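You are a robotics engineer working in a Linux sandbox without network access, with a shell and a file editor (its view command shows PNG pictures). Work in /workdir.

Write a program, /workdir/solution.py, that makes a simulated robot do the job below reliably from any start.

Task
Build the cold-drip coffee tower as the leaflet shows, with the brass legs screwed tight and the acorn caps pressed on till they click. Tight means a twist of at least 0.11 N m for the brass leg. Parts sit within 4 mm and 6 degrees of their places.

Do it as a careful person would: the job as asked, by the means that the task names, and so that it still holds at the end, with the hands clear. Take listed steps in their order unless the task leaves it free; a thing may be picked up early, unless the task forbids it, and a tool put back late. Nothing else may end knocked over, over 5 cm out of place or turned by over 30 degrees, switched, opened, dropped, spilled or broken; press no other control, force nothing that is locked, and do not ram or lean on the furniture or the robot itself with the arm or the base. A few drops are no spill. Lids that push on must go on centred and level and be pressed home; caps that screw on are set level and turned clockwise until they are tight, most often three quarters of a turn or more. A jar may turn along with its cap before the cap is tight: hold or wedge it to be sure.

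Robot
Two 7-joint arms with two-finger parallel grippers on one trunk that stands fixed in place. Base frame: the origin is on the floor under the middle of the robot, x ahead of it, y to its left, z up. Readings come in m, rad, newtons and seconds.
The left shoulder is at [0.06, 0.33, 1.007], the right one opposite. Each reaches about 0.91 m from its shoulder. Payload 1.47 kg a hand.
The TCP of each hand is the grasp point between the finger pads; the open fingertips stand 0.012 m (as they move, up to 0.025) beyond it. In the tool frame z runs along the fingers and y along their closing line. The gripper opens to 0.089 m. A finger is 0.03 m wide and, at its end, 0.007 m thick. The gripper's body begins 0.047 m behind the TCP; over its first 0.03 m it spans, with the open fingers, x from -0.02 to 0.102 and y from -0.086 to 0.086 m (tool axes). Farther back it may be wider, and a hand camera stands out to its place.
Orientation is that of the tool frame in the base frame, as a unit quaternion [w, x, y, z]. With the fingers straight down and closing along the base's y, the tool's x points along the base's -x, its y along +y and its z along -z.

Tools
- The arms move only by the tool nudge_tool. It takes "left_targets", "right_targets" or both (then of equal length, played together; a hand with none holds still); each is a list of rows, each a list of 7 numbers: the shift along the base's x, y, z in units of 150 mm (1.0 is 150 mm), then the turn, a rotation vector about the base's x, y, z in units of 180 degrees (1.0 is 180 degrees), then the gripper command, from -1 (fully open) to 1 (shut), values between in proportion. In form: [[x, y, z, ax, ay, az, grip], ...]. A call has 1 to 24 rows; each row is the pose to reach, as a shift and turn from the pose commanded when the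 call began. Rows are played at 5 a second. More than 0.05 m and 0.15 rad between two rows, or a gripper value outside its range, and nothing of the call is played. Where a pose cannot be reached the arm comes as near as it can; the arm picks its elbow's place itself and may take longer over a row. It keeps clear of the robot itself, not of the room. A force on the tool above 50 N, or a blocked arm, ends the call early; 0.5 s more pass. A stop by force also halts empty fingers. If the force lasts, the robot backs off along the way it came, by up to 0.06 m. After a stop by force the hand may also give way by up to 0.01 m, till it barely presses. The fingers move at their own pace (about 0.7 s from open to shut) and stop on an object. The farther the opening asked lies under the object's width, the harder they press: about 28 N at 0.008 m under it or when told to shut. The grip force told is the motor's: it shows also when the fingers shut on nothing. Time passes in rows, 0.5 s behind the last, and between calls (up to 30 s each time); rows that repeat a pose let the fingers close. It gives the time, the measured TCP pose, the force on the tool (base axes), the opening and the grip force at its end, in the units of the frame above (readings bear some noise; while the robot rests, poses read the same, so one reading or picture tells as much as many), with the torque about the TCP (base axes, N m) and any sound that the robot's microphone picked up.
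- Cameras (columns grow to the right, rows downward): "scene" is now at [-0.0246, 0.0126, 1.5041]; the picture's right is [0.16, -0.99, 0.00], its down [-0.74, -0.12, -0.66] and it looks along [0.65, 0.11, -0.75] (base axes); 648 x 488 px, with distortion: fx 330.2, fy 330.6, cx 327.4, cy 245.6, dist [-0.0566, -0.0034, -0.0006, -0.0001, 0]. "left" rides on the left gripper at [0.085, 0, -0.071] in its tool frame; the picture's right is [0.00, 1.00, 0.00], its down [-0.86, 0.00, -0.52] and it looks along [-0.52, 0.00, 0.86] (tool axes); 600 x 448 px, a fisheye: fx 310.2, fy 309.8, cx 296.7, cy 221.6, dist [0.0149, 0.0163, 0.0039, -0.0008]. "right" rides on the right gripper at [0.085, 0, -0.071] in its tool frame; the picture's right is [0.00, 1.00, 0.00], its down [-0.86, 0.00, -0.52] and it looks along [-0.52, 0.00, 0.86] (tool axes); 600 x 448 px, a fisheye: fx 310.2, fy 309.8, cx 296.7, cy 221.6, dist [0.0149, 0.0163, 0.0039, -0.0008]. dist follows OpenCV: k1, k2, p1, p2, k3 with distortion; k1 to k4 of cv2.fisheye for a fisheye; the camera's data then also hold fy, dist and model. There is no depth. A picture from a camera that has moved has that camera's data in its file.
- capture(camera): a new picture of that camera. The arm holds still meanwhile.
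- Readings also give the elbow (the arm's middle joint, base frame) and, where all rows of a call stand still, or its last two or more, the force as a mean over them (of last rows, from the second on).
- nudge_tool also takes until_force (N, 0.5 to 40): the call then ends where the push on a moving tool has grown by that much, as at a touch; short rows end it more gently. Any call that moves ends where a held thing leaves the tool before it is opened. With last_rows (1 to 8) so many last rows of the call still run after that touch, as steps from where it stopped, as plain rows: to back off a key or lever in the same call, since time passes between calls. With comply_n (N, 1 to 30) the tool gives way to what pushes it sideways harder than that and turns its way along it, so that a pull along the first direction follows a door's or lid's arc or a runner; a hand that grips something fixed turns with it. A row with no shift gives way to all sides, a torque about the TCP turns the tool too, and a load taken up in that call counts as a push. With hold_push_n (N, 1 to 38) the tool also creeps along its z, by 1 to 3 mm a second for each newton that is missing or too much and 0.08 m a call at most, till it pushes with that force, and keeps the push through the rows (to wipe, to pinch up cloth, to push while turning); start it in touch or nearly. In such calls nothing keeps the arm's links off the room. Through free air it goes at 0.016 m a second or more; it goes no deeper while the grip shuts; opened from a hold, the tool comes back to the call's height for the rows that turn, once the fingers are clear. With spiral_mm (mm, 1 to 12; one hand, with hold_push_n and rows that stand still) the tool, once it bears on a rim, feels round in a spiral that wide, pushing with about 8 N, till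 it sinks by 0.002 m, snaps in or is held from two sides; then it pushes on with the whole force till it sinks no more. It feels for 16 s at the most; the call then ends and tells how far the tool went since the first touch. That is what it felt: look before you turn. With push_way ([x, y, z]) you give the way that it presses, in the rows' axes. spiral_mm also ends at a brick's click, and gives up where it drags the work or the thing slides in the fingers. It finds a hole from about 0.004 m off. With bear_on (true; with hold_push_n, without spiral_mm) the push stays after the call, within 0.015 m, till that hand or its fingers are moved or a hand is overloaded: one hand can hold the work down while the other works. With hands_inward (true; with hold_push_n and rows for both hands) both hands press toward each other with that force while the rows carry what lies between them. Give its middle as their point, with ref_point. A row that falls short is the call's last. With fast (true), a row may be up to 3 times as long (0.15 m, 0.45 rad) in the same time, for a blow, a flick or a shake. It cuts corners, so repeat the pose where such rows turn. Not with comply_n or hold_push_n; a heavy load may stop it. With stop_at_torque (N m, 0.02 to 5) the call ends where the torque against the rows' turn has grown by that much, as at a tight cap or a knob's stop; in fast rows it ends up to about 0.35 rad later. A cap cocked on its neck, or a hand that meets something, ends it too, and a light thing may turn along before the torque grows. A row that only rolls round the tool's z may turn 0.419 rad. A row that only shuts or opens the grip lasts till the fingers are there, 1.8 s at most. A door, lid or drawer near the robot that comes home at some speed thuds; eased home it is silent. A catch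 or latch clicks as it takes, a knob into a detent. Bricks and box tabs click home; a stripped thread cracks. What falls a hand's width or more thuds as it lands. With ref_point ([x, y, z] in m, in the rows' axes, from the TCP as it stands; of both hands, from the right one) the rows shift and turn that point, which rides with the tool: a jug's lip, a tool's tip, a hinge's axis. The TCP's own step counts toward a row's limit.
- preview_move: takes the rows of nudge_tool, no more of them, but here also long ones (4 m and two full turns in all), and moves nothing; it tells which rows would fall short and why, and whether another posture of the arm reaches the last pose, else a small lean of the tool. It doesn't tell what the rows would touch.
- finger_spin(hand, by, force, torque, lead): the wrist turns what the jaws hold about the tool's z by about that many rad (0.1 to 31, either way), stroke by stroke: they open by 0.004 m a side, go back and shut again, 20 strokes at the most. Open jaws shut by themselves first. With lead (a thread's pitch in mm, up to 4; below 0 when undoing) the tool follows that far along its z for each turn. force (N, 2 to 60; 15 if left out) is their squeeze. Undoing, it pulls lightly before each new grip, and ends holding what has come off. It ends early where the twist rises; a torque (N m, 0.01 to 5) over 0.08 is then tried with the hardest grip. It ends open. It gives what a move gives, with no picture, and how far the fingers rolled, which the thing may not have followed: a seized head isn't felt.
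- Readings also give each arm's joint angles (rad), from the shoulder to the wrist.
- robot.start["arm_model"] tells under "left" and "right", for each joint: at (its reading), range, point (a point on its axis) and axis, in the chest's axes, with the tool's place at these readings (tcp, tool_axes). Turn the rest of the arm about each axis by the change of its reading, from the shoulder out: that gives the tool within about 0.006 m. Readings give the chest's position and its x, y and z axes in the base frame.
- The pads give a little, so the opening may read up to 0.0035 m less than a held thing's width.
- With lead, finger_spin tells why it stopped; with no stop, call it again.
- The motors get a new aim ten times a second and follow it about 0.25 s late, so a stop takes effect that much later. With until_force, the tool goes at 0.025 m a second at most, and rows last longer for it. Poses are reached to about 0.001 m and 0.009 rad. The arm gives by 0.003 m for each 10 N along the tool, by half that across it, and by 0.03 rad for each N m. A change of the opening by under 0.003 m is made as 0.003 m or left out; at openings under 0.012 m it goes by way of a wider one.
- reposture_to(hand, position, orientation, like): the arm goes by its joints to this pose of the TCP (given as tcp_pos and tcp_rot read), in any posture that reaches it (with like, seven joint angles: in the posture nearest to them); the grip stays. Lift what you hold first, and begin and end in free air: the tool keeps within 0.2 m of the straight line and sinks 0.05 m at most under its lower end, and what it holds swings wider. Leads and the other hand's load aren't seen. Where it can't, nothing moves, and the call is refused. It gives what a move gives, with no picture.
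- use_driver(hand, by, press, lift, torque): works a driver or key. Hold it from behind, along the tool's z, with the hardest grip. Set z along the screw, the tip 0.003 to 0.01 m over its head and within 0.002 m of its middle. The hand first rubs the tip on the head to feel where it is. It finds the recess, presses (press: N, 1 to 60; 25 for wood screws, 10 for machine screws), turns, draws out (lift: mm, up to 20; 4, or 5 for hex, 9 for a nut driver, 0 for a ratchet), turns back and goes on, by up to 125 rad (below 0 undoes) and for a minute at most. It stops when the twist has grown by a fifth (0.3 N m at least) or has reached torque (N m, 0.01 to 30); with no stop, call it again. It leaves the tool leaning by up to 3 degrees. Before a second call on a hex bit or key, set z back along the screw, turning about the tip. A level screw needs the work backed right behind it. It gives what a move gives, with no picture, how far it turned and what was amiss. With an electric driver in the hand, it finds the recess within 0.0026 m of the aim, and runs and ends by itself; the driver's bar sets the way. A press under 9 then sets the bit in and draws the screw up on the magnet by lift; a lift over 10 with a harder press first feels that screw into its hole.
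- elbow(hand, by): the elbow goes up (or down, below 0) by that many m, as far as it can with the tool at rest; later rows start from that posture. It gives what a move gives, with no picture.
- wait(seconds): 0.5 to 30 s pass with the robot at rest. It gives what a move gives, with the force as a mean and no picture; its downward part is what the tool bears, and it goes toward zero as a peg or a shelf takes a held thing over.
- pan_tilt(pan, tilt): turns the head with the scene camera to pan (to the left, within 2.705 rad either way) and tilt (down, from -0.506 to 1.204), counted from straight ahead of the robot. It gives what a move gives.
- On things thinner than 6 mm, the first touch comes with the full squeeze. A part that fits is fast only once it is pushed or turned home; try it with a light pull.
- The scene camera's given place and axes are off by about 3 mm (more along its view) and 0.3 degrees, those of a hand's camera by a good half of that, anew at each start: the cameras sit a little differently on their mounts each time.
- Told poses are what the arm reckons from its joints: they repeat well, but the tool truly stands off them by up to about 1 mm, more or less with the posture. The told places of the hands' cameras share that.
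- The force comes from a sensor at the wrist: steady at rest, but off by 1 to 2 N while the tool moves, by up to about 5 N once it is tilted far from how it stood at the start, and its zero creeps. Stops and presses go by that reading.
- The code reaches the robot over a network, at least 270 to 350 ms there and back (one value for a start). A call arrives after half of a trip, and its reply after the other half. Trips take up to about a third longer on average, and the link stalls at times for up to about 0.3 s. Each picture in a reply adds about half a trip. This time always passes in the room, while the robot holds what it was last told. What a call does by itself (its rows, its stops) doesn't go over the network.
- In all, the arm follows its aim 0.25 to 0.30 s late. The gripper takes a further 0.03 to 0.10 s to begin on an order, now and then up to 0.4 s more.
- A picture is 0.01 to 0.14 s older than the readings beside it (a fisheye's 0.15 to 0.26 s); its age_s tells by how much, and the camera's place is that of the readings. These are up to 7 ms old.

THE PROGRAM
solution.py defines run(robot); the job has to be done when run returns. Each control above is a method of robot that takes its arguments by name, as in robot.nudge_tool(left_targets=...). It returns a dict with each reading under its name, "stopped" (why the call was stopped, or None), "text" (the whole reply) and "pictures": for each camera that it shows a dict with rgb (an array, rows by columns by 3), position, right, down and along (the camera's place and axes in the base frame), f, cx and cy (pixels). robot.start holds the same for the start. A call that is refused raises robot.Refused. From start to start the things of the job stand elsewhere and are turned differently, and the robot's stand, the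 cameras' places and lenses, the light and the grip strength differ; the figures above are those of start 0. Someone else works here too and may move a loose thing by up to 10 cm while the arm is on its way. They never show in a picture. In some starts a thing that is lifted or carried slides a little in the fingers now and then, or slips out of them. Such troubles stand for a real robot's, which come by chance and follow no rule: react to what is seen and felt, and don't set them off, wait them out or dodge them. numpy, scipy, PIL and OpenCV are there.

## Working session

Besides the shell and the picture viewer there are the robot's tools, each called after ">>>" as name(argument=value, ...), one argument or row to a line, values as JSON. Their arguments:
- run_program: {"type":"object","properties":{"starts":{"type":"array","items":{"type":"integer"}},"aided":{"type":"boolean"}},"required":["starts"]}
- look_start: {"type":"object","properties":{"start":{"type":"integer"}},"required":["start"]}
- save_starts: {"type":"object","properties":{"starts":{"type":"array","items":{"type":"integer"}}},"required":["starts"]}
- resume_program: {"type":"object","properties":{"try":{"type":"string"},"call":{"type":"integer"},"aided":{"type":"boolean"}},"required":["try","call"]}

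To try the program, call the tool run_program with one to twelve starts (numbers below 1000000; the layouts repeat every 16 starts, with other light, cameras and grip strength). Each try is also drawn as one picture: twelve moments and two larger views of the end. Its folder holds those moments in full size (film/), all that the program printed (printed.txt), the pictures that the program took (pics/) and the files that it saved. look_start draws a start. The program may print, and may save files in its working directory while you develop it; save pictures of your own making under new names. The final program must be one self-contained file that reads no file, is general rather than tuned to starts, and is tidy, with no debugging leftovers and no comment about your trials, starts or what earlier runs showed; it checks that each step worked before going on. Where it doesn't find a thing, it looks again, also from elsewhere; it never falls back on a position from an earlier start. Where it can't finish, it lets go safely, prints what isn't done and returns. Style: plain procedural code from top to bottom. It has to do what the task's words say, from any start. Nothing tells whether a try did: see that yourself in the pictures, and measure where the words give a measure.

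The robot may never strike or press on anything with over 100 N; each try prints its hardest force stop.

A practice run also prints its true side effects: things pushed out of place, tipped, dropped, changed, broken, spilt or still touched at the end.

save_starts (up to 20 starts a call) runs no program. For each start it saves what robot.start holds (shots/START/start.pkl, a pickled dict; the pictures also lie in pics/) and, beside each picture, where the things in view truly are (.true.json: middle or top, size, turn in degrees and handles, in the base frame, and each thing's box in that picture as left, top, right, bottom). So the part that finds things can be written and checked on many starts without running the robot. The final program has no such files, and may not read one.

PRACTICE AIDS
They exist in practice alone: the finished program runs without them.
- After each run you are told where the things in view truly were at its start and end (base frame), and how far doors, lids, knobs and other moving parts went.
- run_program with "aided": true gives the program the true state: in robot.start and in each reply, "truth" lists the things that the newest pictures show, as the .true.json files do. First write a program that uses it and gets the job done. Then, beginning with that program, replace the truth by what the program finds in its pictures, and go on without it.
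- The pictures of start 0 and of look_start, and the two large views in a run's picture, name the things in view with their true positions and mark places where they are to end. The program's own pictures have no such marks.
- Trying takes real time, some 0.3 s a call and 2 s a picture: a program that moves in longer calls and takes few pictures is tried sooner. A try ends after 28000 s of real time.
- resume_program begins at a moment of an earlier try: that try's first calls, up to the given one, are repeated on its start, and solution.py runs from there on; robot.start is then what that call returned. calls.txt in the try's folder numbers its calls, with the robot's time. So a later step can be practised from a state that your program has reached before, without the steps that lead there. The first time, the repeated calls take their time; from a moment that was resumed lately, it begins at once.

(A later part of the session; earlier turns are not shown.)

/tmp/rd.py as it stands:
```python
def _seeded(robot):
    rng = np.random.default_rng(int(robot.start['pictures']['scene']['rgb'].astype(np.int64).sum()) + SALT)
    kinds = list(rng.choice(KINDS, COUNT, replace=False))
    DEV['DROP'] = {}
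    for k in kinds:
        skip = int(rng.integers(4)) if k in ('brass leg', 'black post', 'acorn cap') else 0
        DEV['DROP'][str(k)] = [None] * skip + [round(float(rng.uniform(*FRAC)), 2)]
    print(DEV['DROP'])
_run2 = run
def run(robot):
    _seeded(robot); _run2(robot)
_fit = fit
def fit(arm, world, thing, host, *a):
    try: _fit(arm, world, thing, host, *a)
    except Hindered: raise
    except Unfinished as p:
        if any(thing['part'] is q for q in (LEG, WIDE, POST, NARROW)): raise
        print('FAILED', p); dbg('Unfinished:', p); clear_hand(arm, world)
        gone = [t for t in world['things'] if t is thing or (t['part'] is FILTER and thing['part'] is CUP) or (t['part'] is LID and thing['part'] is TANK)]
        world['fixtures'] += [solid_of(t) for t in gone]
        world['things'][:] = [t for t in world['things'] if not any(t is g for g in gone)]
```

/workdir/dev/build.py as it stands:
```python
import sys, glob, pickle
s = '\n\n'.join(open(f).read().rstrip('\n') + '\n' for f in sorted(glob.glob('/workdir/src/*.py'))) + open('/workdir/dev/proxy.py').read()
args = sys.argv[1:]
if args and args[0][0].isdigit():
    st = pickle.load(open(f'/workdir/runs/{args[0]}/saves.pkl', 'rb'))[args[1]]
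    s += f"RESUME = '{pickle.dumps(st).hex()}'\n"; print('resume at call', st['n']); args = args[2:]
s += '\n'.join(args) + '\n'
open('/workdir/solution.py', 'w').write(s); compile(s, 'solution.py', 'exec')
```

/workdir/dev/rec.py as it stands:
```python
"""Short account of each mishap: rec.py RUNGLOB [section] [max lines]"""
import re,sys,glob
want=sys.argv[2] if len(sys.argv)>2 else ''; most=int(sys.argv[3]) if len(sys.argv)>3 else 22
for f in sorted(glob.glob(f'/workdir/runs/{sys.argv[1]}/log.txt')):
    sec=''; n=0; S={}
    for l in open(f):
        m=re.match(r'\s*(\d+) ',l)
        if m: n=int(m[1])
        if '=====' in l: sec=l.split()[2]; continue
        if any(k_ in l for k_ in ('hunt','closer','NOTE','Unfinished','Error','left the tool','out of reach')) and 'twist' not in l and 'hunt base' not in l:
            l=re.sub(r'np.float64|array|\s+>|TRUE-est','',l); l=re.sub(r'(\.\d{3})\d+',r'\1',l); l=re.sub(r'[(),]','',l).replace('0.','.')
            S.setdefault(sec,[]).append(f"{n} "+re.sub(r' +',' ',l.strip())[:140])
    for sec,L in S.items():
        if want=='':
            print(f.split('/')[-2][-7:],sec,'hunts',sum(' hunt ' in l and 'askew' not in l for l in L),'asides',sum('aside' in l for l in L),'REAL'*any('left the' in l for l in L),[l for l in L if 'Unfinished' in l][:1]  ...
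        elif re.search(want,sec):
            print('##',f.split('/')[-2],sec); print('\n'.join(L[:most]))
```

```bash
cd /workdir && cat src/a_cam.py src/b1_vis.py src/b2_parts.py
```

```text
"""Builds the cold-drip coffee tower of the leaflet with both arms.

Lengths are in metres and angles in radians, in the robot's base frame. The
place of a part is [x, y, z of its foot, yaw]. That of a part which has fallen
askew goes on with its lean, the x and y of a rotation vector.
"""
import cv2
import numpy as np
from scipy.spatial.transform import Rotation

UP = np.array([0.0, 0.0, 1.0])


# ---------------------------------------------------------------- geometry

def wrap(angle, period=2 * np.pi):
    return (angle + period / 2) % period - period / 2


def direction(angle):
    return np.array([np.cos(angle), np.sin(angle)])


def turned(xy, angle):
    c, s = np.cos(angle), np.sin(angle)
    return np.array([c * xy[0] - s * xy[1], s * xy[0] + c * xy[1]])


def apart(a, b):
    """Distance in the horizontal plane."""
    return float(np.hypot(a[0] - b[0], a[1] - b[1]))


def box_points(low, high, spacing):
    lines = [np.linspace(a, b, 2 + int((b - a) / spacing)) for a, b in zip(low, high)]
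    return np.stack(np.meshgrid(*lines), -1).reshape(-1, 3)


def attitude(places):
    """The rotations of places: their yaw and then, if they have one, their lean."""
    lean = np.zeros((*places.shape[:-1], 3))
    lean[..., :places.shape[-1] - 4] = places[..., 4:]
    return Rotation.from_rotvec(lean) * Rotation.from_rotvec(places[..., 3:4] * UP)


def is_askew(place):
    return len(place) > 4


def on_axis(places, height):
    """The point of a part's axis that is so far from its foot."""
    return places[..., :3] + attitude(places).apply(height * UP)


def lean_towards(place, heading):
    """By what angle a part's top leans towards a heading."""
    axis = attitude(place).apply(UP)
    return float(np.arctan2(axis[:2] @ direction(heading), axis[2]))


def project(view, points):
    """Pixels at which a view shows points of the base frame."""
    q = (points - view['position']) @ view['axes'].T
    k = view['dist']
    if view['model'] == 'fisheye':
        r = np.hypot(q[..., 0], q[..., 1]) + 1e-9
        t = np.arctan2(r, q[..., 2])
        t2 = np.minimum(t * t, 2.5)
        s = t * (1 + t2 * (k[0] + t2 * (k[1] + t2 * (k[2] + t2 * k[3])))) / r
        x, y = q[..., 0] * s, q[..., 1] * s
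    else:
        depth = np.maximum(q[..., 2], 1e-3)
        a, b = q[..., 0] / depth, q[..., 1] / depth
        r2 = np.minimum(a * a + b * b, 3.0)
        s = 1 + r2 * (k[0] + r2 * (k[1] + r2 * k[4]))
        x = a * s + 2 * k[2] * a * b + k[3] * (r2 + 2 * a * a)
        y = b * s + k[2] * (r2 + 2 * b * b) + 2 * k[3] * a * b
    return np.stack([view['f'] * x + view['cx'], view['fy'] * y + view['cy']], -1)


def sample(image, pixels):
    """Bilinear values of an image at an array of pixels; zero outside it."""
    flat = pixels.reshape(-1, 2).astype(np.float32)
    grid = np.pad(flat, ((0, -len(flat) % 1024), (0, 0))).reshape(-1, 1024, 2)
    values = cv2.remap(image, grid, None, cv2.INTER_LINEAR)
    values = values.reshape(-1, *image.shape[2:])[:len(flat)]
    return values.reshape(pixels.shape[:-1] + image.shape[2:])


def remounted(view, error):
    """The view with its camera shifted and turned, in its own axes, from where it was told to be."""
    position, axes = view['told']
    return {**view, 'position': position + error[:3] @ axes,
            'axes': Rotation.from_rotvec(error[3:]).as_matrix().T @ axes}

# ------------------------------------------------------------- edge models
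# A model is an array of short edge pieces, each a pair of points
# (x, y, z, u, v, w): x, y, z in the part's own axes, and an offset from there
# that faces the camera: u level towards it, v level across, w up in the picture.

def pieces(points):
    points = np.asarray(points, float)
    return np.stack([points[:-1], points[1:]], 1)


def rim(radius, z, at=(0, 0), arc=(-180, 180), count=None):
    """A level circle; the arc is counted in degrees from the side nearest the camera."""
    count = count or int(np.clip(radius * 1300, 12, 48) * (arc[1] - arc[0]) / 360)
    return pieces([[*at, z, radius * np.cos(a), radius * np.sin(a), 0]
                   for a in np.radians(np.linspace(*arc, count + 1))])


def flanks(radius, low, high, at=(0, 0)):
    """Both outlines of an upright cylinder."""
    heights = np.linspace(low, high, max(3, int((high - low) / 0.006) + 1))
    return np.vstack([pieces([[*at, z, 0, v, 0] for z in heights]) for v in (-radius, radius)])


def dome(radius, z):
    """The upper outline of a ball."""
    return pieces([[0, 0, z, 0, radius * np.cos(a), radius * np.sin(a)]
                   for a in np.linspace(0, np.pi, 13)])


def oblong(half_x, half_y, z, count=14):
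    corners = np.array([[1, 1], [-1, 1], [-1, -1], [1, -1], [1, 1]]) * [half_x, half_y]
    return np.vstack([pieces([[*(a + (b - a) * t), z, 0, 0, 0] for t in np.linspace(0.03, 0.97, count + 1)])
                      for a, b in zip(corners[:-1], corners[1:])])


def placed(model, at, z):
    return model + [at[0], at[1], z, 0, 0, 0]


def outline(view, model, places):
    """Middles and unit normals, in the picture, of a model's pieces at each of the places."""
    places = np.atleast_2d(places)
    axes = attitude(places).as_matrix()
    eye = ((view['position'] - places[:, None, :3]) @ axes)[:, None]
    x, y, z, u, v, w = np.moveaxis(model, -1, 0)
    dx, dy, dz = eye[..., 0] - x, eye[..., 1] - y, eye[..., 2] - z
    level = np.hypot(dx, dy) + 1e-9
    dx, dy, far = dx / level, dy / level, np.hypot(level, dz)
    u = u - w * dz / far
    points = np.stack([x + u * dx - v * dy, y + u * dy + v * dx, z + w * level / far], -1)
    points = points.reshape(len(places), -1, 3) @ axes.transpose(0, 2, 1) + places[:, None, :3]
    pixels = project(view, points).reshape(len(places), -1, 2, 2)
    along = pixels[:, :, 1] - pixels[:, :, 0]
    along /= np.linalg.norm(along, axis=-1, keepdims=True) + 1e-9
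    return pixels.mean(2), np.stack([-along[..., 1], along[..., 0]], -1)


# ------------------------------------------------------------------ seeing

FAINT = 0.3


def prepare(picture, clear=None):
    """A picture with its colour gradients and a field of edge directions."""
    image = np.sqrt(picture['rgb'].astype(np.float32) + 8)
    image = cv2.GaussianBlur(image * (11 / np.percentile(image, 70)), (0, 0), 0.7)
    gx = cv2.Sobel(image, cv2.CV_32F, 1, 0, scale=1 / 8)
    gy = cv2.Sobel(image, cv2.CV_32F, 0, 1, scale=1 / 8)
    xx, yy, xy = (gx * gx).sum(2), (gy * gy).sum(2), (gx * gy).sum(2)
    if clear is None:
        clear = np.ones(xx.shape, np.float32)
    field = np.dstack([xx - yy, 2 * xy]) * (clear / (xx + yy + FAINT ** 2))[..., None]
    axes = np.array([picture['right'], picture['down'], picture['along']])
    return {**picture, 'axes': axes, 'told': (np.array(picture['position']), axes),
            'gx': gx, 'gy': gy, 'field': field, 'clear': clear}


def match(views, model, places, blur=0.0):
    """How well the edges of the views agree with a model at each place, up to 1."""
    places = np.atleast_2d(places)
    total, seen = np.zeros(len(places)), np.zeros(len(places))
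    for view in views:
        field = cv2.GaussianBlur(view['field'], (0, 0), blur) if blur else view['field']
        image = np.dstack([field, view['clear']])
        for i in range(0, len(places), 2000):
            middle, n = outline(view, model, places[i:i + 2000])
            f = sample(image, middle)
            total[i:i + 2000] += (f[..., 0] * (n[..., 0] ** 2 - n[..., 1] ** 2)
                                  + f[..., 1] * 2 * n[..., 0] * n[..., 1]).sum(1)
            seen[i:i + 2000] += f[..., 2].sum(1)
    return total / np.maximum(seen, 0.55 * len(model) * len(views) ** 0.5)


def nearest_edges(view, model, place, reach):
    """For each piece, the edge pixel that lies across from it, its normal and a weight."""
    middle, normal = (a[0] for a in outline(view, model, place))
    steps = np.arange(-reach, reach + 0.01, 0.25)
    pixels = middle[:, None] + steps[None, :, None] * normal[:, None]
    gx, gy = sample(view['gx'], pixels), sample(view['gy'], pixels)
    nx, ny = normal[:, 0, None, None], normal[:, 1, None, None]
    across = np.linalg.norm(gx * nx + gy * ny, axis=-1)
    along = np.linalg.norm(gy * nx - gx * ny, axis=-1)
    smooth = cv2.GaussianBlur(across, (9, 1), 1.6, borderType=cv2.BORDER_REPLICATE)
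    inner = smooth[:, 1:-1]
    peak = (inner > smooth[:, :-2]) & (inner >= smooth[:, 2:]) & (across > 1.5 * along)[:, 1:-1]
    merit = peak * np.sqrt(inner) * np.exp(-0.7 * (steps[1:-1] / reach) ** 2)
    rows, best = np.arange(len(model)), merit.argmax(1) + 1
    before, top, after = (smooth[rows, best + k] for k in (-1, 0, 1))
    offset = steps[best] + 0.125 * np.clip((after - before) / (2 * top - before - after + 1e-9), -1, 1)
    weight = (merit.max(1) > 0) * top ** 2 / (top ** 2 + FAINT ** 2) * (sample(view['clear'], middle) > 0.99)
    return middle + offset[:, None] * normal, normal, weight


def fit_edges(scene, start, spread, reaches=(4, 2.5, 1.5)):
    """Fits parameters to edges. scene(parameters) lists (view, model, place); spread is their prior."""
    start, spread = np.array(start, float), np.array(spread, float)
    free = np.eye(len(start))[spread > 0] * spread
    steps = np.zeros(len(free))

    def middles(trial):
        return np.vstack([outline(*item)[0][0] for item in scene(start + trial @ free)])

    for reach in reaches:
        edges = [nearest_edges(*item, reach) for item in scene(start + steps @ free)]
        points, normals, weights = (np.concatenate(column) for column in zip(*edges))
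        here = middles(steps)
        gaps = ((points - here) * normals).sum(1)
        slopes = np.stack([((middles(steps + 0.01 * unit) - here) * normals).sum(1) * 100
                           for unit in np.eye(len(free))], 1)
        change, trust = np.zeros(len(free)), weights
        for _ in range(8):
            change = np.linalg.solve((slopes.T * trust) @ slopes + 0.25 * np.eye(len(free)),
                                     (slopes.T * trust) @ gaps - 0.25 * steps)
            trust = weights / (1 + ((gaps - slopes @ change) / (0.3 * reach)) ** 2)
        steps = steps + change
    return start + steps @ free


def refine(views, model, place, spread=(0.005, 0.005, 0, 0), **options):
    """The place near the given one that fits best, and its match."""
    place = fit_edges(lambda p: [(view, model, p) for view in views], place, spread, **options)
    return place, float(match(views, model, place)[0])


def best_first(found):
    return sorted(found, key=lambda item: -item[1])


def grid_around(place, radius, step):
    line = np.arange(-int(radius / step), int(radius / step) + 1) * step
    x, y = np.meshgrid(line, line)
    inside = x * x + y * y <= radius * radius * 1.01
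    return np.asarray(place, float) + np.stack([x[inside], y[inside], 0 * x[inside], 0 * x[inside]], 1)


def search(views, model, around, radius, count=1, spacing=0.012):
    """The best places of a model within a radius, as (place, match), best first."""
    distance = min(np.linalg.norm(view['position'] - around[:3] - model[..., 2].mean() * UP) for view in views)
    step = np.clip(distance / 110, 0.001, 0.004)
    places = grid_around(around, radius, step)
    scores = match(views, model, places, blur=1.3)
    found = []
    for _ in range(count + 3):
        best = places[scores.argmax()]
        scores[np.hypot(*(places - best)[:, :2].T) < spacing] = -1
        near = grid_around(best, 1.5 * step, step / 3)
        found.append(refine(views, model, near[match(views, model, near).argmax()], reaches=(2, 1.5)))
        if scores.max() < 0:
            break
    kept = []
    for place, score in best_first(found):
        if all(apart(place, other) > spacing for other, _ in kept):
            kept.append((place, score))
    return kept[:count]

# ------------------------------------------------------------------- parts

TABLE = 0.755
TRAY = 0.761
CORNERS = np.array([[1, 1], [-1, 1], [-1, -1], [1, -1]]) * [0.058, 0.048]
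NEAR_SIDE, FAR_SIDE = (-85, 85), (95, 265)


def at_corners(model, z=0.0):
    return np.vstack([placed(model, corner, z) for corner in CORNERS])


def pin(low, high):
    return np.vstack([rim(0.0037, high - 0.001, arc=FAR_SIDE, count=8), flanks(0.0039, low + 0.003, high - 0.002)])


def rod(bare, shoulder, top):
    return np.vstack([flanks(0.0088, bare, shoulder), rim(0.009, shoulder, arc=(-140, 140), count=16),
                      pin(shoulder, top)])


def held_rod(bare, shoulder, top):
    return np.vstack([rim(0.0088, 0, arc=(-70, 70), count=10), flanks(0.0088, 0.002, bare)[::3],
                      rim(0.009, shoulder, arc=(-140, 140), count=20), pin(shoulder, top),
                      rim(0.003, top, arc=NEAR_SIDE, count=8)])


def profile(*stretches):
    """A round part seen from its side, from the (radius, low, high) of its stretches."""
    return np.vstack([flanks(*stretch) for stretch in stretches]
                     + [rim(radius, z, arc=(-70, 70), count=min(8, round(500 * radius)))
                        for radius, *ends in stretches for z in ends])


def shelf(hole, corner):
    return np.vstack([oblong(0.075, 0.065, 0.012), rim(hole, 0.012), at_corners(corner)])


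def pin_top(height):
    return np.vstack([pin(0.012, height), rim(0.003, height)])


# level: where the foot stands at first; seat: where it stands in the tower; depth: how far it goes in;
# slack: how far off that height a touch still counts as home; tip: height of the fingertips over the foot
# in the grip; width and opening: of the jaws, shut and open; held, fitted: models for these states.
RING = np.vstack([rim(0.0417, 0.0285), rim(0.039, 0.0285)])
BORE = rim(0.0047, 0.012)
BASE = dict(name='base', level=TABLE, half=(0.085, 0.075), height=0.031, deck=0.024, core=RING,
            model=np.vstack([oblong(0.0841, 0.0741, 0.024, count=24), RING, at_corners(rim(0.002, 0.031))]))
LEG = dict(name='brass leg', level=TRAY, radius=0.009, height=0.142, seat=0.783, depth=0.003, slack=0.0023,
           tip=0.080, width=0.018, opening=0.040, model=rod(0.04, 0.110, 0.142), held=held_rod(0.07, 0.110, 0.142))
CARAFE = dict(name='carafe', level=TRAY, radius=0.036, height=0.080, seat=0.779, depth=0.005, slack=0.012,
              tip=0.063, width=0.052, opening=0.074,
              model=np.vstack([rim(0.0267, 0.08), rim(0.023, 0.08), rim(0.0268, 0.0645, arc=(-70, 70)),
                               rim(0.036, 0.049, arc=NEAR_SIDE), rim(0.036, 0, arc=(-70, 70))]))
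WIDE = dict(name='wide-hole shelf', level=0.779, half=(0.075, 0.065), height=0.012, deck=0.012, seat=0.889,
            depth=0.032, slack=0.008, tip=0.001, width=0.039, opening=0.054, core=rim(0.026, 0.012),
            model=shelf(0.026, BORE), fitted=shelf(0.026, pin_top(0.032)))
CUP = dict(name='grounds cup', level=TRAY, radius=0.032, height=0.068, seat=0.879, depth=0.022, slack=0.012,
           tip=0.042, width=0.050, opening=0.072,
           model=np.vstack([rim(0.0254, 0.068), rim(0.0222, 0.068), rim(0.032, 0.022, arc=(-110, 110)),
                            rim(0.025, 0.026, arc=NEAR_SIDE)]))
FILTER = dict(name='stem filter', level=TRAY, radius=0.018, height=0.082, seat=0.883, depth=0.065, slack=0.015,
              tip=0.069, width=0.0135, opening=0.036,
              model=np.vstack([rim(0.018, 0.005), rim(0.0066, 0.081, arc=FAR_SIDE, count=10),
                               rim(0.0066, 0.069, arc=NEAR_SIDE, count=10), flanks(0.0066, 0.07, 0.08)]))
POST = dict(name='black post', level=TRAY, radius=0.009, height=0.116, seat=0.901, depth=0.020, slack=0.010,
            tip=0.055, width=0.018, opening=0.040, model=rod(0.035, 0.095, 0.116), held=held_rod(0.045, 0.095, 0.116))
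NARROW = dict(name='narrow-hole shelf', level=0.779, half=(0.075, 0.065), height=0.012, deck=0.012, seat=0.996,
              depth=0.021, slack=0.008, tip=0.001, width=0.0473, opening=0.061, core=rim(0.0177, 0.012),
              model=shelf(0.0177, BORE), fitted=shelf(0.0177, pin_top(0.021)))
CAP = dict(name='acorn cap', level=TRAY, radius=0.009, height=0.021, seat=1.0095, depth=0.0075, slack=0.004,
           tip=0.0025, width=0.017, opening=0.034,
           model=np.vstack([dome(0.0089, 0.012), flanks(0.0088, 0.001, 0.012),
                            rim(0.0088, 0, arc=NEAR_SIDE, count=10)]))
TANK = dict(name='drip tank', level=TRAY, radius=0.036, height=0.100, seat=0.984, depth=0.024, slack=0.012,
            tip=0.072, width=0.072, opening=0.089,
            model=np.vstack([rim(0.0364, 0.1), rim(0.0334, 0.1), rim(0.036, 0.0216), rim(0.0167, 0.0234)]))
LID = dict(name='lid', level=TRAY, radius=0.037, height=0.033, seat=1.076, depth=0.008, slack=0.012,
           tip=0.016, width=0.017, opening=0.040,
           model=np.vstack([rim(0.0372, 0.014, arc=FAR_SIDE), rim(0.0372, 0.011, arc=NEAR_SIDE), rim(0.0063, 0.033)]))

# For a part that has fallen, waist: how far from its foot it is gripped; sway: how far it may lean when it
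# is let go; back: how far the hand may tilt backwards; lower: the heights and widths of other grips;
# side: its edges once it has toppled; leans: how it then lies, if not on its side.
LEG.update(waist=0.09, sway=0.07, lower=[(0.055, 0.018), (0.02, 0.018)],
           side=profile((0.0088, 0, 0.110), (0.0039, 0.114, 0.141)))
CARAFE.update(waist=0.076, sway=0.3, lower=[(0.025, 0.072)], side=profile((0.036, 0, 0.049), (0.0267, 0.0645, 0.08)))
CUP.update(waist=0.055, sway=0.35, side=profile((0.0254, 0.026, 0.068), (0.032, 0.022, 0.026)))
FILTER.update(waist=0.077, sway=0.25, back=0.3, lower=[(0.0025, 0.036)],
              side=profile((0.018, 0, 0.005), (0.002, 0.008, 0.067), (0.0066, 0.069, 0.082)))
POST.update(waist=0.075, sway=0.08, lower=[(0.045, 0.018), (0.015, 0.018)],
            side=profile((0.0088, 0, 0.095), (0.0039, 0.099, 0.115)))
CAP.update(waist=0.018, sway=0.45, back=0.15, side=CAP['model'])
TANK.update(waist=0.07, sway=0.07, lower=[(0.04, 0.072)],
            side=profile((0.036, 0.023, 0.1), (0.0165, 0.008, 0.022), (0.005, 0, 0.008)))
LID.update(waist=0.024, sway=1.15, lower=[(0.011, 0.074)], leans=(2.58,),
           side=np.vstack([rim(0.0325, 0), rim(0.0372, 0.008)]))
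WIDE.update(sway=0.6)
NARROW.update(sway=0.6)

TOPPLED = 0.8
SURE_MATCH = 0.75
GOOD_MATCH = 0.42
FAIR_MATCH = 0.3
WEAK_MATCH = 0.22


def find(views, part, around, radius, count=1):
    """Up to count places of a part within a radius, as (place, match), best first."""
    if 'core' not in part:
        return search(views, part['model'], around, radius, count)
    found = []
    for place, _ in search(views, part['core'], around, radius, count + 2):
        places = place + np.outer(np.arange(0, np.pi, 0.012) - place[3], [0, 0, 0, 1])
        best = places[match(views, part['model'], places, blur=1.0).argmax()]
        found.append(refine(views, part['model'], best, spread=(0.005, 0.005, 0, 0.03)))
    return best_first(found)[:count]


def hull_points(part, place):
    if 'half' in part:
        flat = box_points([-part['half'][0], -part['half'][1], 0], [*part['half'], 0], 0.015)[:, :2]
    else:
        ring = part['radius'] * direction(np.arange(12) * np.pi / 6).T
        flat = np.vstack([ring, ring[::2] / 2, [0, 0]])
    points = np.vstack([np.c_[flat, np.full(len(flat), z)] for z in (0, part['height'])])
    return place[:3] + attitude(place).apply(points)


def edges_at(part, lean):
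    return part.get('side', part['model']) if lean > TOPPLED else part['model']


def colours(view, points):
    """The red, green and blue in which a view shows points."""
    return np.moveaxis(sample(view['rgb'].astype(np.float32), project(view, points)) + 4, -1, 0)


def is_teal(view, points, margin=1.12):
    """Whether a view shows the colour of the trays at points."""
    red, green, blue = colours(view, points)
    return (green > margin * red) & (blue > 1.05 * red)


def is_bare(view, part, places):
    """Whether a view shows a tray where the waist of a round part would be, or wood where that is black."""
    waists = on_axis(places, part.get('waist', 0))
    red, _, blue = colours(view, waists)
    wooden = (red > 1.7 * blue) & (part is POST or part is FILTER)
    return (is_teal(view, waists, 1.3) | wooden) & (sample(view['clear'], project(view, waists)) > 0) & (
        'waist' in part)


def track_askew(views, part, place, doubt=1.0):
    """The place of a part that lies askew near the given one, and its match."""
    return refine(views, edges_at(part, np.linalg.norm(place[4:])), place,
                  doubt * np.array([0.005, 0.005, 0.005, 0.03 * ('half' in part), 0.08, 0.08]))


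def guess_askew(view, part, around, radius, leans):
    """Places on a level at which one view might show a part with one of the leans."""
    if 'half' in part:
        stances = [(yaw, 0, 0) for yaw in np.arange(0, np.pi, 0.06)]
    else:
        stances = [(0, *(lean * direction(way))) for lean in leans
                   for way in np.arange(0, 2 * np.pi, min(0.3, 0.016 / part['height']) / np.sin(lean))]
    model, guesses, kept = edges_at(part, leans[0]), [], []
    for stance in stances:
        hull = hull_points(part, np.array([0, 0, 0, *stance]))
        foot = around[:3] - [*hull[:, :2].mean(0), hull[:, 2].min()]
        places = np.pad(grid_around(np.zeros(4), radius, 0.004), ((0, 0), (0, 2))) + [*foot, *stance]
        scores = match([view], model[::1 + len(model) // 40], places, blur=1.8) - is_bare(view, part, places)
        for _ in range(3):
            guesses.append((places[scores.argmax()], scores.max()))
            scores[np.hypot(*(places - guesses[-1][0])[:, :2].T) < 0.015] = -1
    for place, _ in best_first(guesses):
        middle = on_axis(place, part['height'] / 2)
        if len(kept) < 30 and sum(apart(middle, other) < 0.015 for _, other in kept) < 4:
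            kept.append((place, middle))
    return [place for place, _ in kept]


def find_askew(views, part, around, radius):
    """Likely places of a part that has fallen on or against something, as (place, match), best first.
    Guesses from single views are rocked, and moved along their lines of sight, until all views agree."""
    random, found = np.random.default_rng(0), []
    spread = np.array([0.002, 0.002, 0.002, 0.03 * ('half' in part), 0.08, 0.08])
    for leans in [(0.01, 0.3, 0.6)] + [part.get('leans', (1.0, 1.3, 1.6, 1.9))] * ('side' in part):
        model = edges_at(part, leans[0])
        for view, rise in zip(views[-2:], (0, 0.015)):
            for place in guess_askew(view, part, around[:3] + rise * UP, radius, leans):
                sight = (view['position'] - place[:3]) / (view['position'][2] - place[2])
                for scale, blur in ((1, 2.5), (0.6, 2), (0.35, 1.3), (0.2, 1.0)):
                    steps = random.normal(size=(300, 7)) * scale * (np.arange(300) > 0)[:, None]
                    trials = place + steps[:, :6] * spread
                    trials[:, :3] += (0.015 * steps[:, 6:] * sight + attitude(place).apply(part['height'] / 2 * UP)
                                      - attitude(trials).apply(part['height'] / 2 * UP))
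                    place = trials[match(views, model[::1 + len(model) // 40], trials, blur).argmax()]
                if sum(is_bare(other, part, place) for other in views) < len(views) / 2:
                    found.append((place, match(views, model, place)[0]))
    return best_first(track_askew(views, part, place) for place, _ in best_first(found)[:30])


def find_trays(view):
    """The corners of the two teal trays, the left one first."""
    step = 0.004
    x, y = np.meshgrid(np.arange(0.25, 1.05, step), np.arange(-0.8, 0.8, step))
    teal = is_teal(view, np.dstack([x, y, 0 * x + TRAY])).astype(np.uint8)
    teal = cv2.morphologyEx(teal, cv2.MORPH_CLOSE, np.ones((3, 3)))
    contours = cv2.findContours(teal, cv2.RETR_EXTERNAL, cv2.CHAIN_APPROX_SIMPLE)[0]
    boxes = sorted((cv2.minAreaRect(c) for c in contours), key=lambda box: -box[1][0] * box[1][1])[:2]
    trays = [cv2.boxPoints(box) * step + [x.min(), y.min()] for box in boxes if min(box[1]) * step > 0.15]
    return sorted(trays, key=lambda corners: -corners[:, 1].mean())


def fit_mount(views, things, mount, reaches):
    """The camera's mounting error that makes its views agree about the (part, place) things."""
    seen = [[i for i, view in enumerate(views) if in_view(view, part, place)] for part, place in things]

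    def scene(values):
        moved = [remounted(view, values[:6]) for view in views]
        return [(moved[i], part['model'], place + [dx, dy, 0, turn])
                for (part, place), indices, (dx, dy, turn) in zip(things, seen, values[6:].reshape(-1, 3))
                for i in indices]

    spread = [0.002, 0.002, 0.003, 0.0013, 0.0013, 0.0013] + [0.005, 0.005, 0.03] * len(things)
    return fit_edges(scene, [*mount, *np.zeros(3 * len(things))], spread, reaches)[:6]


def in_view(view, part, place):
    middles = outline(view, part['model'], place)[0]
    return apart(view['position'], place) < 0.27 and sample(view['clear'], middles).mean() > 0.5


def track(views, part, place, radius=0.008):
    """A part's place near where it is expected, and its match."""
    step = 0.03 * ('half' in part)
    starts = [search(views, part['model'], place + [0, 0, 0, turn], radius, spacing=radius)[0][0]
              for turn in np.unique(np.arange(-3, 4) * step)]
    fits = [refine(views, part['model'], start, (0.003, 0.003, 0, step), reaches=(3, 2, 1.5)) for start in starts]
    return best_first(fits)[0]
```

```bash
cd /workdir && cp -r src /tmp/src_v8 && python3 dev/build.py "SALT=3; COUNT=4; FRAC=(0.08,0.48); KINDS=['brass leg','black post','carafe','grounds cup','stem filter','drip tank','acorn cap','lid','wide-hole shelf']" "$(cat /tmp/rd.py)" && wc -l solution.py
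```

```text
1819 solution.py
```

>>> run_program(
  starts=[64,65,66,67,68,69,70,71],
  aided=true,
)

```text
start 64: the program ran to its end; ended at 2291 s after 786 calls; force stops 0; side effects: none; picture: runs/041_start64/film.png
truly, at the start (base frame, m): coffee tower base middle [0.63, 0.106, 0.77], turned -114.0 degrees; wide-hole shelf middle [0.526, 0.47, 0.785], turned -100.0 degrees; narrow-hole shelf middle [0.688, 0.442, 0.785], turned -100.0 degrees; black post middle [0.459, -0.145, 0.819], turned -76.0 degrees; black post middle [0.537, -0.125, 0.819], turned -76.0 degrees; black post middle [0.614, -0.106, 0.819], turned -76.0 degrees; black post middle [0.692, -0.086, 0.819], turned -76.0 degrees; cold brew carafe middle [0.508, -0.316, 0.801], turned -76.0 degrees; grounds cup middle [0.617, -0.299, 0.795], turned -76.0 degrees; stem filter middle [0.592, -0.227, 0.802], turned 55.0 degrees; drip tank middle [0.73, -0.257, 0.811], turned -76.0 degrees; drip tank lid middle [0.669, -0.168, 0.777], turned -76.0 degrees; brass leg middle [0.466, 0.343, 0.832], turned -100.0 degrees; brass leg middle [0.544, 0.329, 0.832], turned -100.0 degrees; brass leg middle [0.623, 0.315, 0.832], turned -100.0 degrees; brass leg middle [0.702, 0.302, 0.832], turned -100.0 degrees
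truly, at the end (base frame, m): coffee tower base middle [0.502, 0.098, 0.77], turned -113.0 degrees; wide-hole shelf middle [0.502, 0.098, 0.895], turned 67.0 degrees; narrow-hole shelf middle [0.503, 0.098, 1.002], turned 67.0 degrees; black post middle [0.436, 0.064, 0.959], turned -55.0 degrees; black post middle [0.524, 0.026, 0.959], turned -77.0 degrees; black post middle [0.481, 0.17, 0.959], turned -44.0 degrees; black post middle [0.569, 0.132, 0.959], turned -55.0 degrees; cold brew carafe middle [0.503, 0.098, 0.819], turned -8.0 degrees; grounds cup middle [0.503, 0.098, 0.913], turned -12.0 degrees; stem filter middle [0.568, -0.131, 0.773], turned -155.0 degrees; drip tank middle [0.503, 0.099, 1.034], turned -38.0 degrees; drip tank lid middle [0.503, 0.1, 1.093], turned -46.0 degrees; brass leg middle [0.524, 0.026, 0.85], turned -135.0 degrees; brass leg middle [0.569, 0.132, 0.85], turned -116.0 degrees; brass leg middle [0.436, 0.063, 0.85], turned -133.0 degrees; brass leg middle [0.481, 0.17, 0.85], turned -110.0 degrees
{'wide-hole shelf': [0.18], 'stem filter': [0.4], 'carafe': [0.15], 'black post': [None, 0.23]}
FAILED the stem filter could not be fitted
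The tower is built.

start 65: the program ran to its end; ended at 2894 s after 1017 calls; force stops 0; side effects: none; picture: runs/041_start65/film.png
truly, at the start (base frame, m): coffee tower base middle [0.716, 0.062, 0.77], turned 80.0 degrees; wide-hole shelf middle [0.613, 0.387, 0.785], turned -82.0 degrees; narrow-hole shelf middle [0.776, 0.408, 0.785], turned -82.0 degrees; black post middle [0.56, -0.18, 0.819], turned -81.0 degrees; black post middle [0.639, -0.168, 0.819], turned -81.0 degrees; black post middle [0.718, -0.156, 0.819], turned -81.0 degrees; black post middle [0.797, -0.144, 0.819], turned -81.0 degrees; cold brew carafe middle [0.591, -0.355, 0.801], turned -81.0 degrees; grounds cup middle [0.702, -0.349, 0.795], turned -81.0 degrees; stem filter middle [0.691, -0.257, 0.802], turned -101.0 degrees; drip tank middle [0.818, -0.318, 0.811], turned -81.0 degrees; drip tank lid middle [0.767, -0.224, 0.777], turned -81.0 degrees; brass leg middle [0.594, 0.247, 0.832], turned -82.0 degrees; brass leg middle [0.673, 0.257, 0.832], turned -82.0 degrees; brass leg middle [0.752, 0.268, 0.832], turned -82.0 degrees; brass leg middle [0.832, 0.278, 0.832], turned -82.0 degrees
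truly, at the end (base frame, m): coffee tower base middle [0.597, 0.038, 0.77], turned 80.0 degrees; wide-hole shelf middle [0.597, 0.037, 0.895], turned 80.0 degrees; narrow-hole shelf middle [0.596, 0.038, 1.002], turned -100.0 degrees; black post middle [0.54, -0.011, 0.959], turned -19.0 degrees; black post middle [0.634, -0.028, 0.959], turned -104.0 degrees; black post middle [0.559, 0.103, 0.959], turned -55.0 degrees; black post middle [0.654, 0.087, 0.959], turned -58.0 degrees; cold brew carafe middle [0.597, 0.038, 0.819], turned 13.0 degrees; grounds cup middle [0.62, -0.217, 0.795], turned -98.0 degrees; stem filter middle [0.731, -0.313, 0.773], turned -151.0 degrees; drip tank middle [0.595, 0.038, 1.034], turned -52.0 degrees; drip tank lid middle [0.608, -0.345, 0.797], turned 89.0 degrees; brass leg middle [0.634, -0.028, 0.85], turned -100.0 degrees; brass leg middle [0.654, 0.087, 0.85], turned -96.0 degrees; brass leg middle [0.54, -0.011, 0.85], turned -110.0 degrees; brass leg middle [0.559, 0.103, 0.85], turned -100.0 degrees
{'carafe': [0.22], 'grounds cup': [0.28], 'wide-hole shelf': [0.25], 'lid': [0.39]}
FAILED the grounds cup could not be fitted
FAILED the acorn cap could not be fitted
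Stopped: the right arm was stopped: out of reach.
FAILED the lid cannot be found
The tower is built.

start 66: the program ran to its end; ended at 1787 s after 673 calls; force stops 0; side effects: none; picture: runs/041_start66/film.png
truly, at the start (base frame, m): coffee tower base middle [0.702, 0.135, 0.77], turned 109.0 degrees; wide-hole shelf middle [0.552, 0.44, 0.785], turned -83.0 degrees; narrow-hole shelf middle [0.715, 0.462, 0.785], turned -83.0 degrees; black post middle [0.529, -0.04, 0.819], turned -92.0 degrees; black post middle [0.609, -0.042, 0.819], turned -92.0 degrees; black post middle [0.689, -0.045, 0.819], turned -92.0 degrees; black post middle [0.769, -0.047, 0.819], turned -92.0 degrees; cold brew carafe middle [0.528, -0.218, 0.801], turned -92.0 degrees; grounds cup middle [0.638, -0.231, 0.795], turned -92.0 degrees; stem filter middle [0.586, -0.144, 0.802], turned -92.0 degrees; drip tank middle [0.758, -0.222, 0.811], turned -92.0 degrees; drip tank lid middle [0.724, -0.12, 0.777], turned -92.0 degrees; brass leg middle [0.532, 0.301, 0.832], turned -83.0 degrees; brass leg middle [0.611, 0.311, 0.832], turned -83.0 degrees; brass leg middle [0.691, 0.321, 0.832], turned -83.0 degrees; brass leg middle [0.77, 0.332, 0.832], turned -83.0 degrees
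truly, at the end (base frame, m): coffee tower base middle [0.562, 0.131, 0.77], turned 111.0 degrees; wide-hole shelf middle [0.562, 0.131, 0.895], turned 112.0 degrees; narrow-hole shelf middle [0.563, 0.13, 1.002], turned 111.0 degrees; black post middle [0.538, 0.059, 0.959], turned -85.0 degrees; black post middle [0.497, 0.168, 0.959], turned -71.0 degrees; black post middle [0.628, 0.094, 0.959], turned -73.0 degrees; black post middle [0.587, 0.202, 0.959], turned -68.0 degrees; cold brew carafe middle [0.562, 0.131, 0.819], turned 24.0 degrees; grounds cup middle [0.563, 0.131, 0.913], turned -30.0 degrees; stem filter middle [0.563, 0.131, 0.924], turned -68.0 degrees; drip tank middle [0.563, 0.13, 1.034], turned -58.0 degrees; drip tank lid middle [0.563, 0.13, 1.093], turned -67.0 degrees; brass leg middle [0.628, 0.094, 0.85], turned -67.0 degrees; brass leg middle [0.538, 0.059, 0.85], turned -107.0 degrees; brass leg middle [0.586, 0.202, 0.85], turned -92.0 degrees; brass leg middle [0.497, 0.168, 0.85], turned -98.0 degrees
{'black post': [None, 0.11], 'carafe': [0.22], 'brass leg': [0.31], 'grounds cup': [0.1]}
The tower is built.

start 67: the program ran to its end; ended at 3206 s after 960 calls; force stops 0; side effects: none; picture: runs/041_start67/film.png
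truly, at the start (base frame, m): coffee tower base middle [0.658, 0.083, 0.77], turned -6.0 degrees; wide-hole shelf middle [0.531, 0.413, 0.785], turned -87.0 degrees; narrow-hole shelf middle [0.695, 0.422, 0.785], turned -87.0 degrees; black post middle [0.479, -0.117, 0.819], turned -83.0 degrees; black post middle [0.559, -0.108, 0.819], turned -83.0 degrees; black post middle [0.638, -0.098, 0.819], turned -83.0 degrees; black post middle [0.718, -0.088, 0.819], turned -83.0 degrees; cold brew carafe middle [0.506, -0.293, 0.801], turned -83.0 degrees; grounds cup middle [0.617, -0.29, 0.795], turned -83.0 degrees; stem filter middle [0.552, -0.211, 0.802], turned -83.0 degrees; drip tank middle [0.734, -0.262, 0.811], turned -83.0 degrees; drip tank lid middle [0.685, -0.166, 0.777], turned -83.0 degrees; brass leg middle [0.501, 0.275, 0.832], turned -87.0 degrees; brass leg middle [0.58, 0.28, 0.832], turned -87.0 degrees; brass leg middle [0.66, 0.284, 0.832], turned -87.0 degrees; brass leg middle [0.74, 0.289, 0.832], turned -87.0 degrees
truly, at the end (base frame, m): coffee tower base middle [0.543, 0.071, 0.77], turned -4.0 degrees; wide-hole shelf middle [0.543, 0.07, 0.895], turned 175.0 degrees; narrow-hole shelf middle [0.543, 0.071, 1.002], turned 175.0 degrees; black post middle [0.481, 0.027, 0.959], turned -54.0 degrees; black post middle [0.488, 0.123, 0.959], turned -62.0 degrees; black post middle [0.597, 0.018, 0.959], turned 26.0 degrees; black post middle [0.604, 0.114, 0.959], turned -64.0 degrees; cold brew carafe middle [0.542, 0.071, 0.819], turned -50.0 degrees; grounds cup middle [0.543, 0.071, 0.913], turned -47.0 degrees; stem filter middle [0.527, -0.011, 0.778], turned -72.0 degrees; drip tank middle [0.544, 0.07, 1.034], turned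 -17.0 degrees; drip tank lid middle [0.544, 0.07, 1.093], turned -67.0 degrees; brass leg middle [0.597, 0.018, 0.85], turned -108.0 degrees; brass leg middle [0.604, 0.114, 0.85], turned -100.0 degrees; brass leg middle [0.481, 0.027, 0.85], turned -115.0 degrees; brass leg middle [0.488, 0.123, 0.85], turned -106.0 degrees
{'drip tank': [0.25], 'black post': [None, 0.35], 'carafe': [0.44], 'stem filter': [0.42]}
FAILED there is no room for the hand at the stem filter
The tower is built.

start 68: the program ran to its end; ended at 2615 s after 943 calls; force stops 0; side effects: none; picture: runs/041_start68/film.png
truly, at the start (base frame, m): coffee tower base middle [0.702, 0.07, 0.77], turned 11.0 degrees; wide-hole shelf middle [0.611, 0.45, 0.785], turned -92.0 degrees; narrow-hole shelf middle [0.775, 0.443, 0.785], turned -92.0 degrees; black post middle [0.574, -0.12, 0.819], turned -86.0 degrees; black post middle [0.654, -0.114, 0.819], turned -86.0 degrees; black post middle [0.734, -0.108, 0.819], turned -86.0 degrees; black post middle [0.814, -0.103, 0.819], turned -86.0 degrees; cold brew carafe middle [0.592, -0.297, 0.801], turned -86.0 degrees; grounds cup middle [0.702, -0.299, 0.795], turned -86.0 degrees; stem filter middle [0.641, -0.217, 0.802], turned -86.0 degrees; drip tank middle [0.821, -0.278, 0.811], turned -86.0 degrees; drip tank lid middle [0.777, -0.18, 0.777], turned -86.0 degrees; brass leg middle [0.567, 0.316, 0.832], turned -92.0 degrees; brass leg middle [0.647, 0.312, 0.832], turned -92.0 degrees; brass leg middle [0.727, 0.309, 0.832], turned -92.0 degrees; brass leg middle [0.807, 0.306, 0.832], turned -92.0 degrees
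truly, at the end (base frame, m): coffee tower base middle [0.594, 0.055, 0.77], turned 10.0 degrees; wide-hole shelf middle [0.595, 0.055, 0.895], turned -170.0 degrees; narrow-hole shelf middle [0.594, 0.055, 1.002], turned -170.0 degrees; black post middle [0.546, -0.002, 0.959], turned -74.0 degrees; black post middle [0.529, 0.092, 0.959], turned -52.0 degrees; black post middle [0.66, 0.018, 0.959], turned -74.0 degrees; black post middle [0.644, 0.113, 0.959], turned -65.0 degrees; cold brew carafe middle [0.595, 0.055, 0.819], turned -77.0 degrees; grounds cup middle [0.595, 0.056, 0.913], turned -53.0 degrees; stem filter middle [0.595, 0.056, 0.924], turned -91.0 degrees; drip tank middle [0.595, 0.056, 1.034], turned 61.0 degrees; drip tank lid middle [0.595, 0.056, 1.093], turned -45.0 degrees; brass leg middle [0.66, 0.018, 0.85], turned -123.0 degrees; brass leg middle [0.644, 0.112, 0.85], turned -104.0 degrees; brass leg middle [0.545, -0.002, 0.85], turned 12.0 degrees; brass leg middle [0.529, 0.093, 0.85], turned -110.0 degrees
{'stem filter': [0.24], 'drip tank': [0.37], 'carafe': [0.14], 'acorn cap': [None, None, 0.44]}
FAILED the acorn cap could not be fitted
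The tower is built.

start 69: the program ran to its end; ended at 1882 s after 705 calls; force stops 0; side effects: none; picture: runs/041_start69/film.png
truly, at the start (base frame, m): coffee tower base middle [0.633, 0.114, 0.77], turned -146.0 degrees; wide-hole shelf middle [0.525, 0.457, 0.785], turned -89.0 degrees; narrow-hole shelf middle [0.689, 0.46, 0.785], turned -89.0 degrees; black post middle [0.469, -0.091, 0.819], turned -84.0 degrees; black post middle [0.549, -0.083, 0.819], turned -84.0 degrees; black post middle [0.628, -0.074, 0.819], turned -84.0 degrees; black post middle [0.708, -0.065, 0.819], turned -84.0 degrees; cold brew carafe middle [0.494, -0.268, 0.801], turned -84.0 degrees; grounds cup middle [0.604, -0.266, 0.795], turned -84.0 degrees; stem filter middle [0.54, -0.186, 0.802], turned -84.0 degrees; drip tank middle [0.722, -0.24, 0.811], turned -84.0 degrees; drip tank lid middle [0.674, -0.143, 0.777], turned -84.0 degrees; brass leg middle [0.489, 0.32, 0.832], turned -89.0 degrees; brass leg middle [0.569, 0.321, 0.832], turned -89.0 degrees; brass leg middle [0.649, 0.323, 0.832], turned -89.0 degrees; brass leg middle [0.729, 0.324, 0.832], turned -89.0 degrees
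truly, at the end (base frame, m): coffee tower base middle [0.528, 0.112, 0.77], turned -145.0 degrees; wide-hole shelf middle [0.529, 0.112, 0.895], turned 35.0 degrees; narrow-hole shelf middle [0.529, 0.112, 1.002], turned -145.0 degrees; black post middle [0.509, 0.04, 0.959], turned -75.0 degrees; black post middle [0.453, 0.118, 0.959], turned -98.0 degrees; black post middle [0.603, 0.106, 0.959], turned -69.0 degrees; black post middle [0.548, 0.185, 0.959], turned -59.0 degrees; cold brew carafe middle [0.529, 0.113, 0.819], turned -67.0 degrees; grounds cup middle [0.529, 0.112, 0.913], turned -47.0 degrees; stem filter middle [0.529, 0.113, 0.924], turned -58.0 degrees; drip tank middle [0.529, 0.113, 1.034], turned -72.0 degrees; drip tank lid middle [0.528, 0.114, 1.093], turned -61.0 degrees; brass leg middle [0.603, 0.107, 0.85], turned -103.0 degrees; brass leg middle [0.509, 0.04, 0.85], turned -114.0 degrees; brass leg middle [0.548, 0.185, 0.85], turned -99.0 degrees; brass leg middle [0.453, 0.118, 0.85], turned -110.0 degrees
{'carafe': [0.11], 'black post': [None, None, 0.37], 'drip tank': [0.11], 'wide-hole shelf': [0.24]}
The tower is built.

start 70: the program ran to its end; ended at 2251 s after 804 calls; force stops 0; side effects: dripper carafe on the floor; picture: runs/041_start70/film.png
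truly, at the start (base frame, m): coffee tower base middle [0.662, 0.001, 0.77], turned 127.0 degrees; wide-hole shelf middle [0.492, 0.349, 0.785], turned -90.0 degrees; narrow-hole shelf middle [0.656, 0.35, 0.785], turned -90.0 degrees; black post middle [0.479, -0.214, 0.819], turned -88.0 degrees; black post middle [0.559, -0.211, 0.819], turned -88.0 degrees; black post middle [0.638, -0.207, 0.819], turned -88.0 degrees; black post middle [0.718, -0.204, 0.819], turned -88.0 degrees; cold brew carafe middle [0.491, -0.392, 0.801], turned -88.0 degrees; grounds cup middle [0.602, -0.397, 0.795], turned -88.0 degrees; stem filter middle [0.543, -0.313, 0.802], turned -88.0 degrees; drip tank middle [0.721, -0.379, 0.811], turned -88.0 degrees; drip tank lid middle [0.68, -0.28, 0.777], turned -88.0 degrees; brass leg middle [0.454, 0.212, 0.832], turned -90.0 degrees; brass leg middle [0.534, 0.213, 0.832], turned -90.0 degrees; brass leg middle [0.614, 0.213, 0.832], turned -90.0 degrees; brass leg middle [0.694, 0.214, 0.832], turned -90.0 degrees
truly, at the end (base frame, m): coffee tower base middle [0.515, -0.004, 0.77], turned 131.0 degrees; wide-hole shelf middle [0.515, -0.005, 0.895], turned 131.0 degrees; narrow-hole shelf middle [0.515, -0.004, 1.002], turned -49.0 degrees; black post middle [0.441, 0.008, 0.959], turned -74.0 degrees; black post middle [0.517, -0.08, 0.959], turned -51.0 degrees; black post middle [0.513, 0.071, 0.959], turned -48.0 degrees; black post middle [0.589, -0.016, 0.959], turned -69.0 degrees; cold brew carafe middle [0.171, -0.925, 0.036], turned -77.0 degrees; grounds cup middle [0.515, -0.004, 0.913], turned -38.0 degrees; stem filter middle [0.516, -0.004, 0.924], turned -110.0 degrees; drip tank middle [0.516, -0.005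, 1.034], turned -48.0 degrees; drip tank lid middle [0.515, -0.005, 1.093], turned -58.0 degrees; brass leg middle [0.589, -0.016, 0.85], turned -106.0 degrees; brass leg middle [0.517, -0.079, 0.85], turned -117.0 degrees; brass leg middle [0.513, 0.071, 0.85], turned -104.0 degrees; brass leg middle [0.441, 0.008, 0.85], turned -118.0 degrees
{'acorn cap': [0.24], 'carafe': [0.26], 'stem filter': [0.18], 'grounds cup': [0.32]}
FAILED the carafe cannot be found
FAILED the acorn cap could not be fitted
The tower is built.

start 71: the program ran to its end; ended at 1895 s after 712 calls; force stops 0; side effects: none; picture: runs/041_start71/film.png
truly, at the start (base frame, m): coffee tower base middle [0.597, 0.105, 0.77], turned -146.0 degrees; wide-hole shelf middle [0.51, 0.446, 0.785], turned -79.0 degrees; narrow-hole shelf middle [0.671, 0.477, 0.785], turned -79.0 degrees; black post middle [0.474, -0.1, 0.819], turned -89.0 degrees; black post middle [0.554, -0.099, 0.819], turned -89.0 degrees; black post middle [0.634, -0.099, 0.819], turned -89.0 degrees; black post middle [0.714, -0.098, 0.819], turned -89.0 degrees; cold brew carafe middle [0.481, -0.278, 0.801], turned -89.0 degrees; grounds cup middle [0.591, -0.287, 0.795], turned -89.0 degrees; stem filter middle [0.535, -0.202, 0.802], turned -89.0 degrees; drip tank middle [0.711, -0.273, 0.811], turned -89.0 degrees; drip tank lid middle [0.673, -0.172, 0.777], turned -89.0 degrees; brass leg middle [0.498, 0.305, 0.832], turned -79.0 degrees; brass leg middle [0.577, 0.32, 0.832], turned -79.0 degrees; brass leg middle [0.655, 0.336, 0.832], turned -79.0 degrees; brass leg middle [0.734, 0.351, 0.832], turned -79.0 degrees
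truly, at the end (base frame, m): coffee tower base middle [0.54, 0.101, 0.77], turned -147.0 degrees; wide-hole shelf middle [0.54, 0.101, 0.895], turned -147.0 degrees; narrow-hole shelf middle [0.54, 0.101, 1.002], turned -148.0 degrees; black post middle [0.517, 0.029, 0.959], turned -81.0 degrees; black post middle [0.465, 0.11, 0.959], turned -78.0 degrees; black post middle [0.615, 0.093, 0.959], turned -60.0 degrees; black post middle [0.563, 0.174, 0.959], turned -64.0 degrees; cold brew carafe middle [0.54, 0.102, 0.819], turned 57.0 degrees; grounds cup middle [0.54, 0.101, 0.913], turned -54.0 degrees; stem filter middle [0.539, 0.101, 0.924], turned -63.0 degrees; drip tank middle [0.539, 0.101, 1.034], turned -53.0 degrees; drip tank lid middle [0.539, 0.1, 1.093], turned -62.0 degrees; brass leg middle [0.614, 0.093, 0.85], turned -97.0 degrees; brass leg middle [0.517, 0.03, 0.85], turned -109.0 degrees; brass leg middle [0.562, 0.173, 0.85], turned -93.0 degrees; brass leg middle [0.465, 0.11, 0.85], turned -103.0 degrees
{'black post': [None, 0.11], 'acorn cap': [0.18], 'grounds cup': [0.23], 'carafe': [0.31]}
The tower is built.
```

```bash
cd /workdir && python3 dev/rec.py '041*' | cut -c1-220 | head -150
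```

```text
start64 set_carafe hunts 1 asides 0  
start64 lay_wide_shelf hunts 2 asides 1  
start64 set_filter hunts 11 asides 0  ['451 Unfinished: the stem filter could not be fitted']
start64 ost3 hunts 1 asides 0  
start64 ost2 hunts 0 asides 0  
start64 cap3 hunts 1 asides 1  
start65 set_carafe hunts 1 asides 0  
start65 lay_wide_shelf hunts 2 asides 1  
start65 set_cup hunts 11 asides 0  ['453 Unfinished: the grounds cup could not be fitted']
start65 cap4 hunts 2 asides 1  
start65 cap3 hunts 2 asides 1  
start65 cap2 hunts 11 asides 0  ['858 Unfinished: the acorn cap could not be fitted']
start65 set_lid hunts 5 asides 1  ['959 Unfinished: the right arm was stopped: out of reach']
start66 leg4 hunts 2 asides 1  
start66 set_carafe hunts 1 asides 0  
start66 set_cup hunts 1 asides 0  
start66 ost3 hunts 1 asides 0  
start66 ost1 hunts 0 asides 0  
start67 set_carafe hunts 2 asides 1  
start67 lay_wide_shelf hunts 0 asides 0  
start67 set_filter hunts 21 asides 0  ['516 Unfinished: there is no room for the hand at the stem filter']
start67 ost3 hunts 3 asides 1  
start67 cap4 hunts 1 asides 0 REAL 
start67 cap1 hunts 2 asides 1 REAL 
start67 set_tank hunts 3 asides 1  
start68 leg4 hunts 0 asides 0  
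start68 leg2 hunts 7 asides 12 REAL 
start68 set_carafe hunts 1 asides 0  
start68 lay_wide_shelf hunts 1 asides 0  
start68 set_filter hunts 1 asides 0  
start68 ost4 hunts 0 asides 0  
start68 ost1 hunts 0 asides 0  
start68 lay_narrow_shelf hunts 0 asides 0  
start68 cap2 hunts 11 asides 0  ['796 Unfinished: the acorn cap could not be fitted']
start68 set_tank hunts 2 asides 1  
start68 set_lid hunts 1 asides 0  
start69 set_carafe hunts 1 asides 0  
start69 lay_wide_shelf hunts 3 asides 1 REAL 
start69 ost4 hunts 0 asides 0  
start69 ost2 hunts 1 asides 0  
start69 set_tank hunts 2 asides 1  
start69 set_lid hunts 1 asides 0 REAL 
start70 set_carafe hunts 4 asides 0  ['193 Unfinished: the carafe cannot be found']
start70 set_cup hunts 2 asides 1  
start70 set_filter hunts 1 asides 0  
start70 ost2 hunts 0 asides 0  
start70 ost1 hunts 0 asides 0  
start70 cap4 hunts 1 asides 0  
start70 cap3 hunts 3 asides 1  
start70 cap2 hunts 11 asides 0  ['690 Unfinished: the acorn cap could not be fitted']
start70 cap1 hunts 1 asides 1  
start71 set_carafe hunts 2 asides 1  
start71 set_cup hunts 1 asides 0  
start71 ost3 hunts 1 asides 0  
start71 cap4 hunts 7 asides 1  
```

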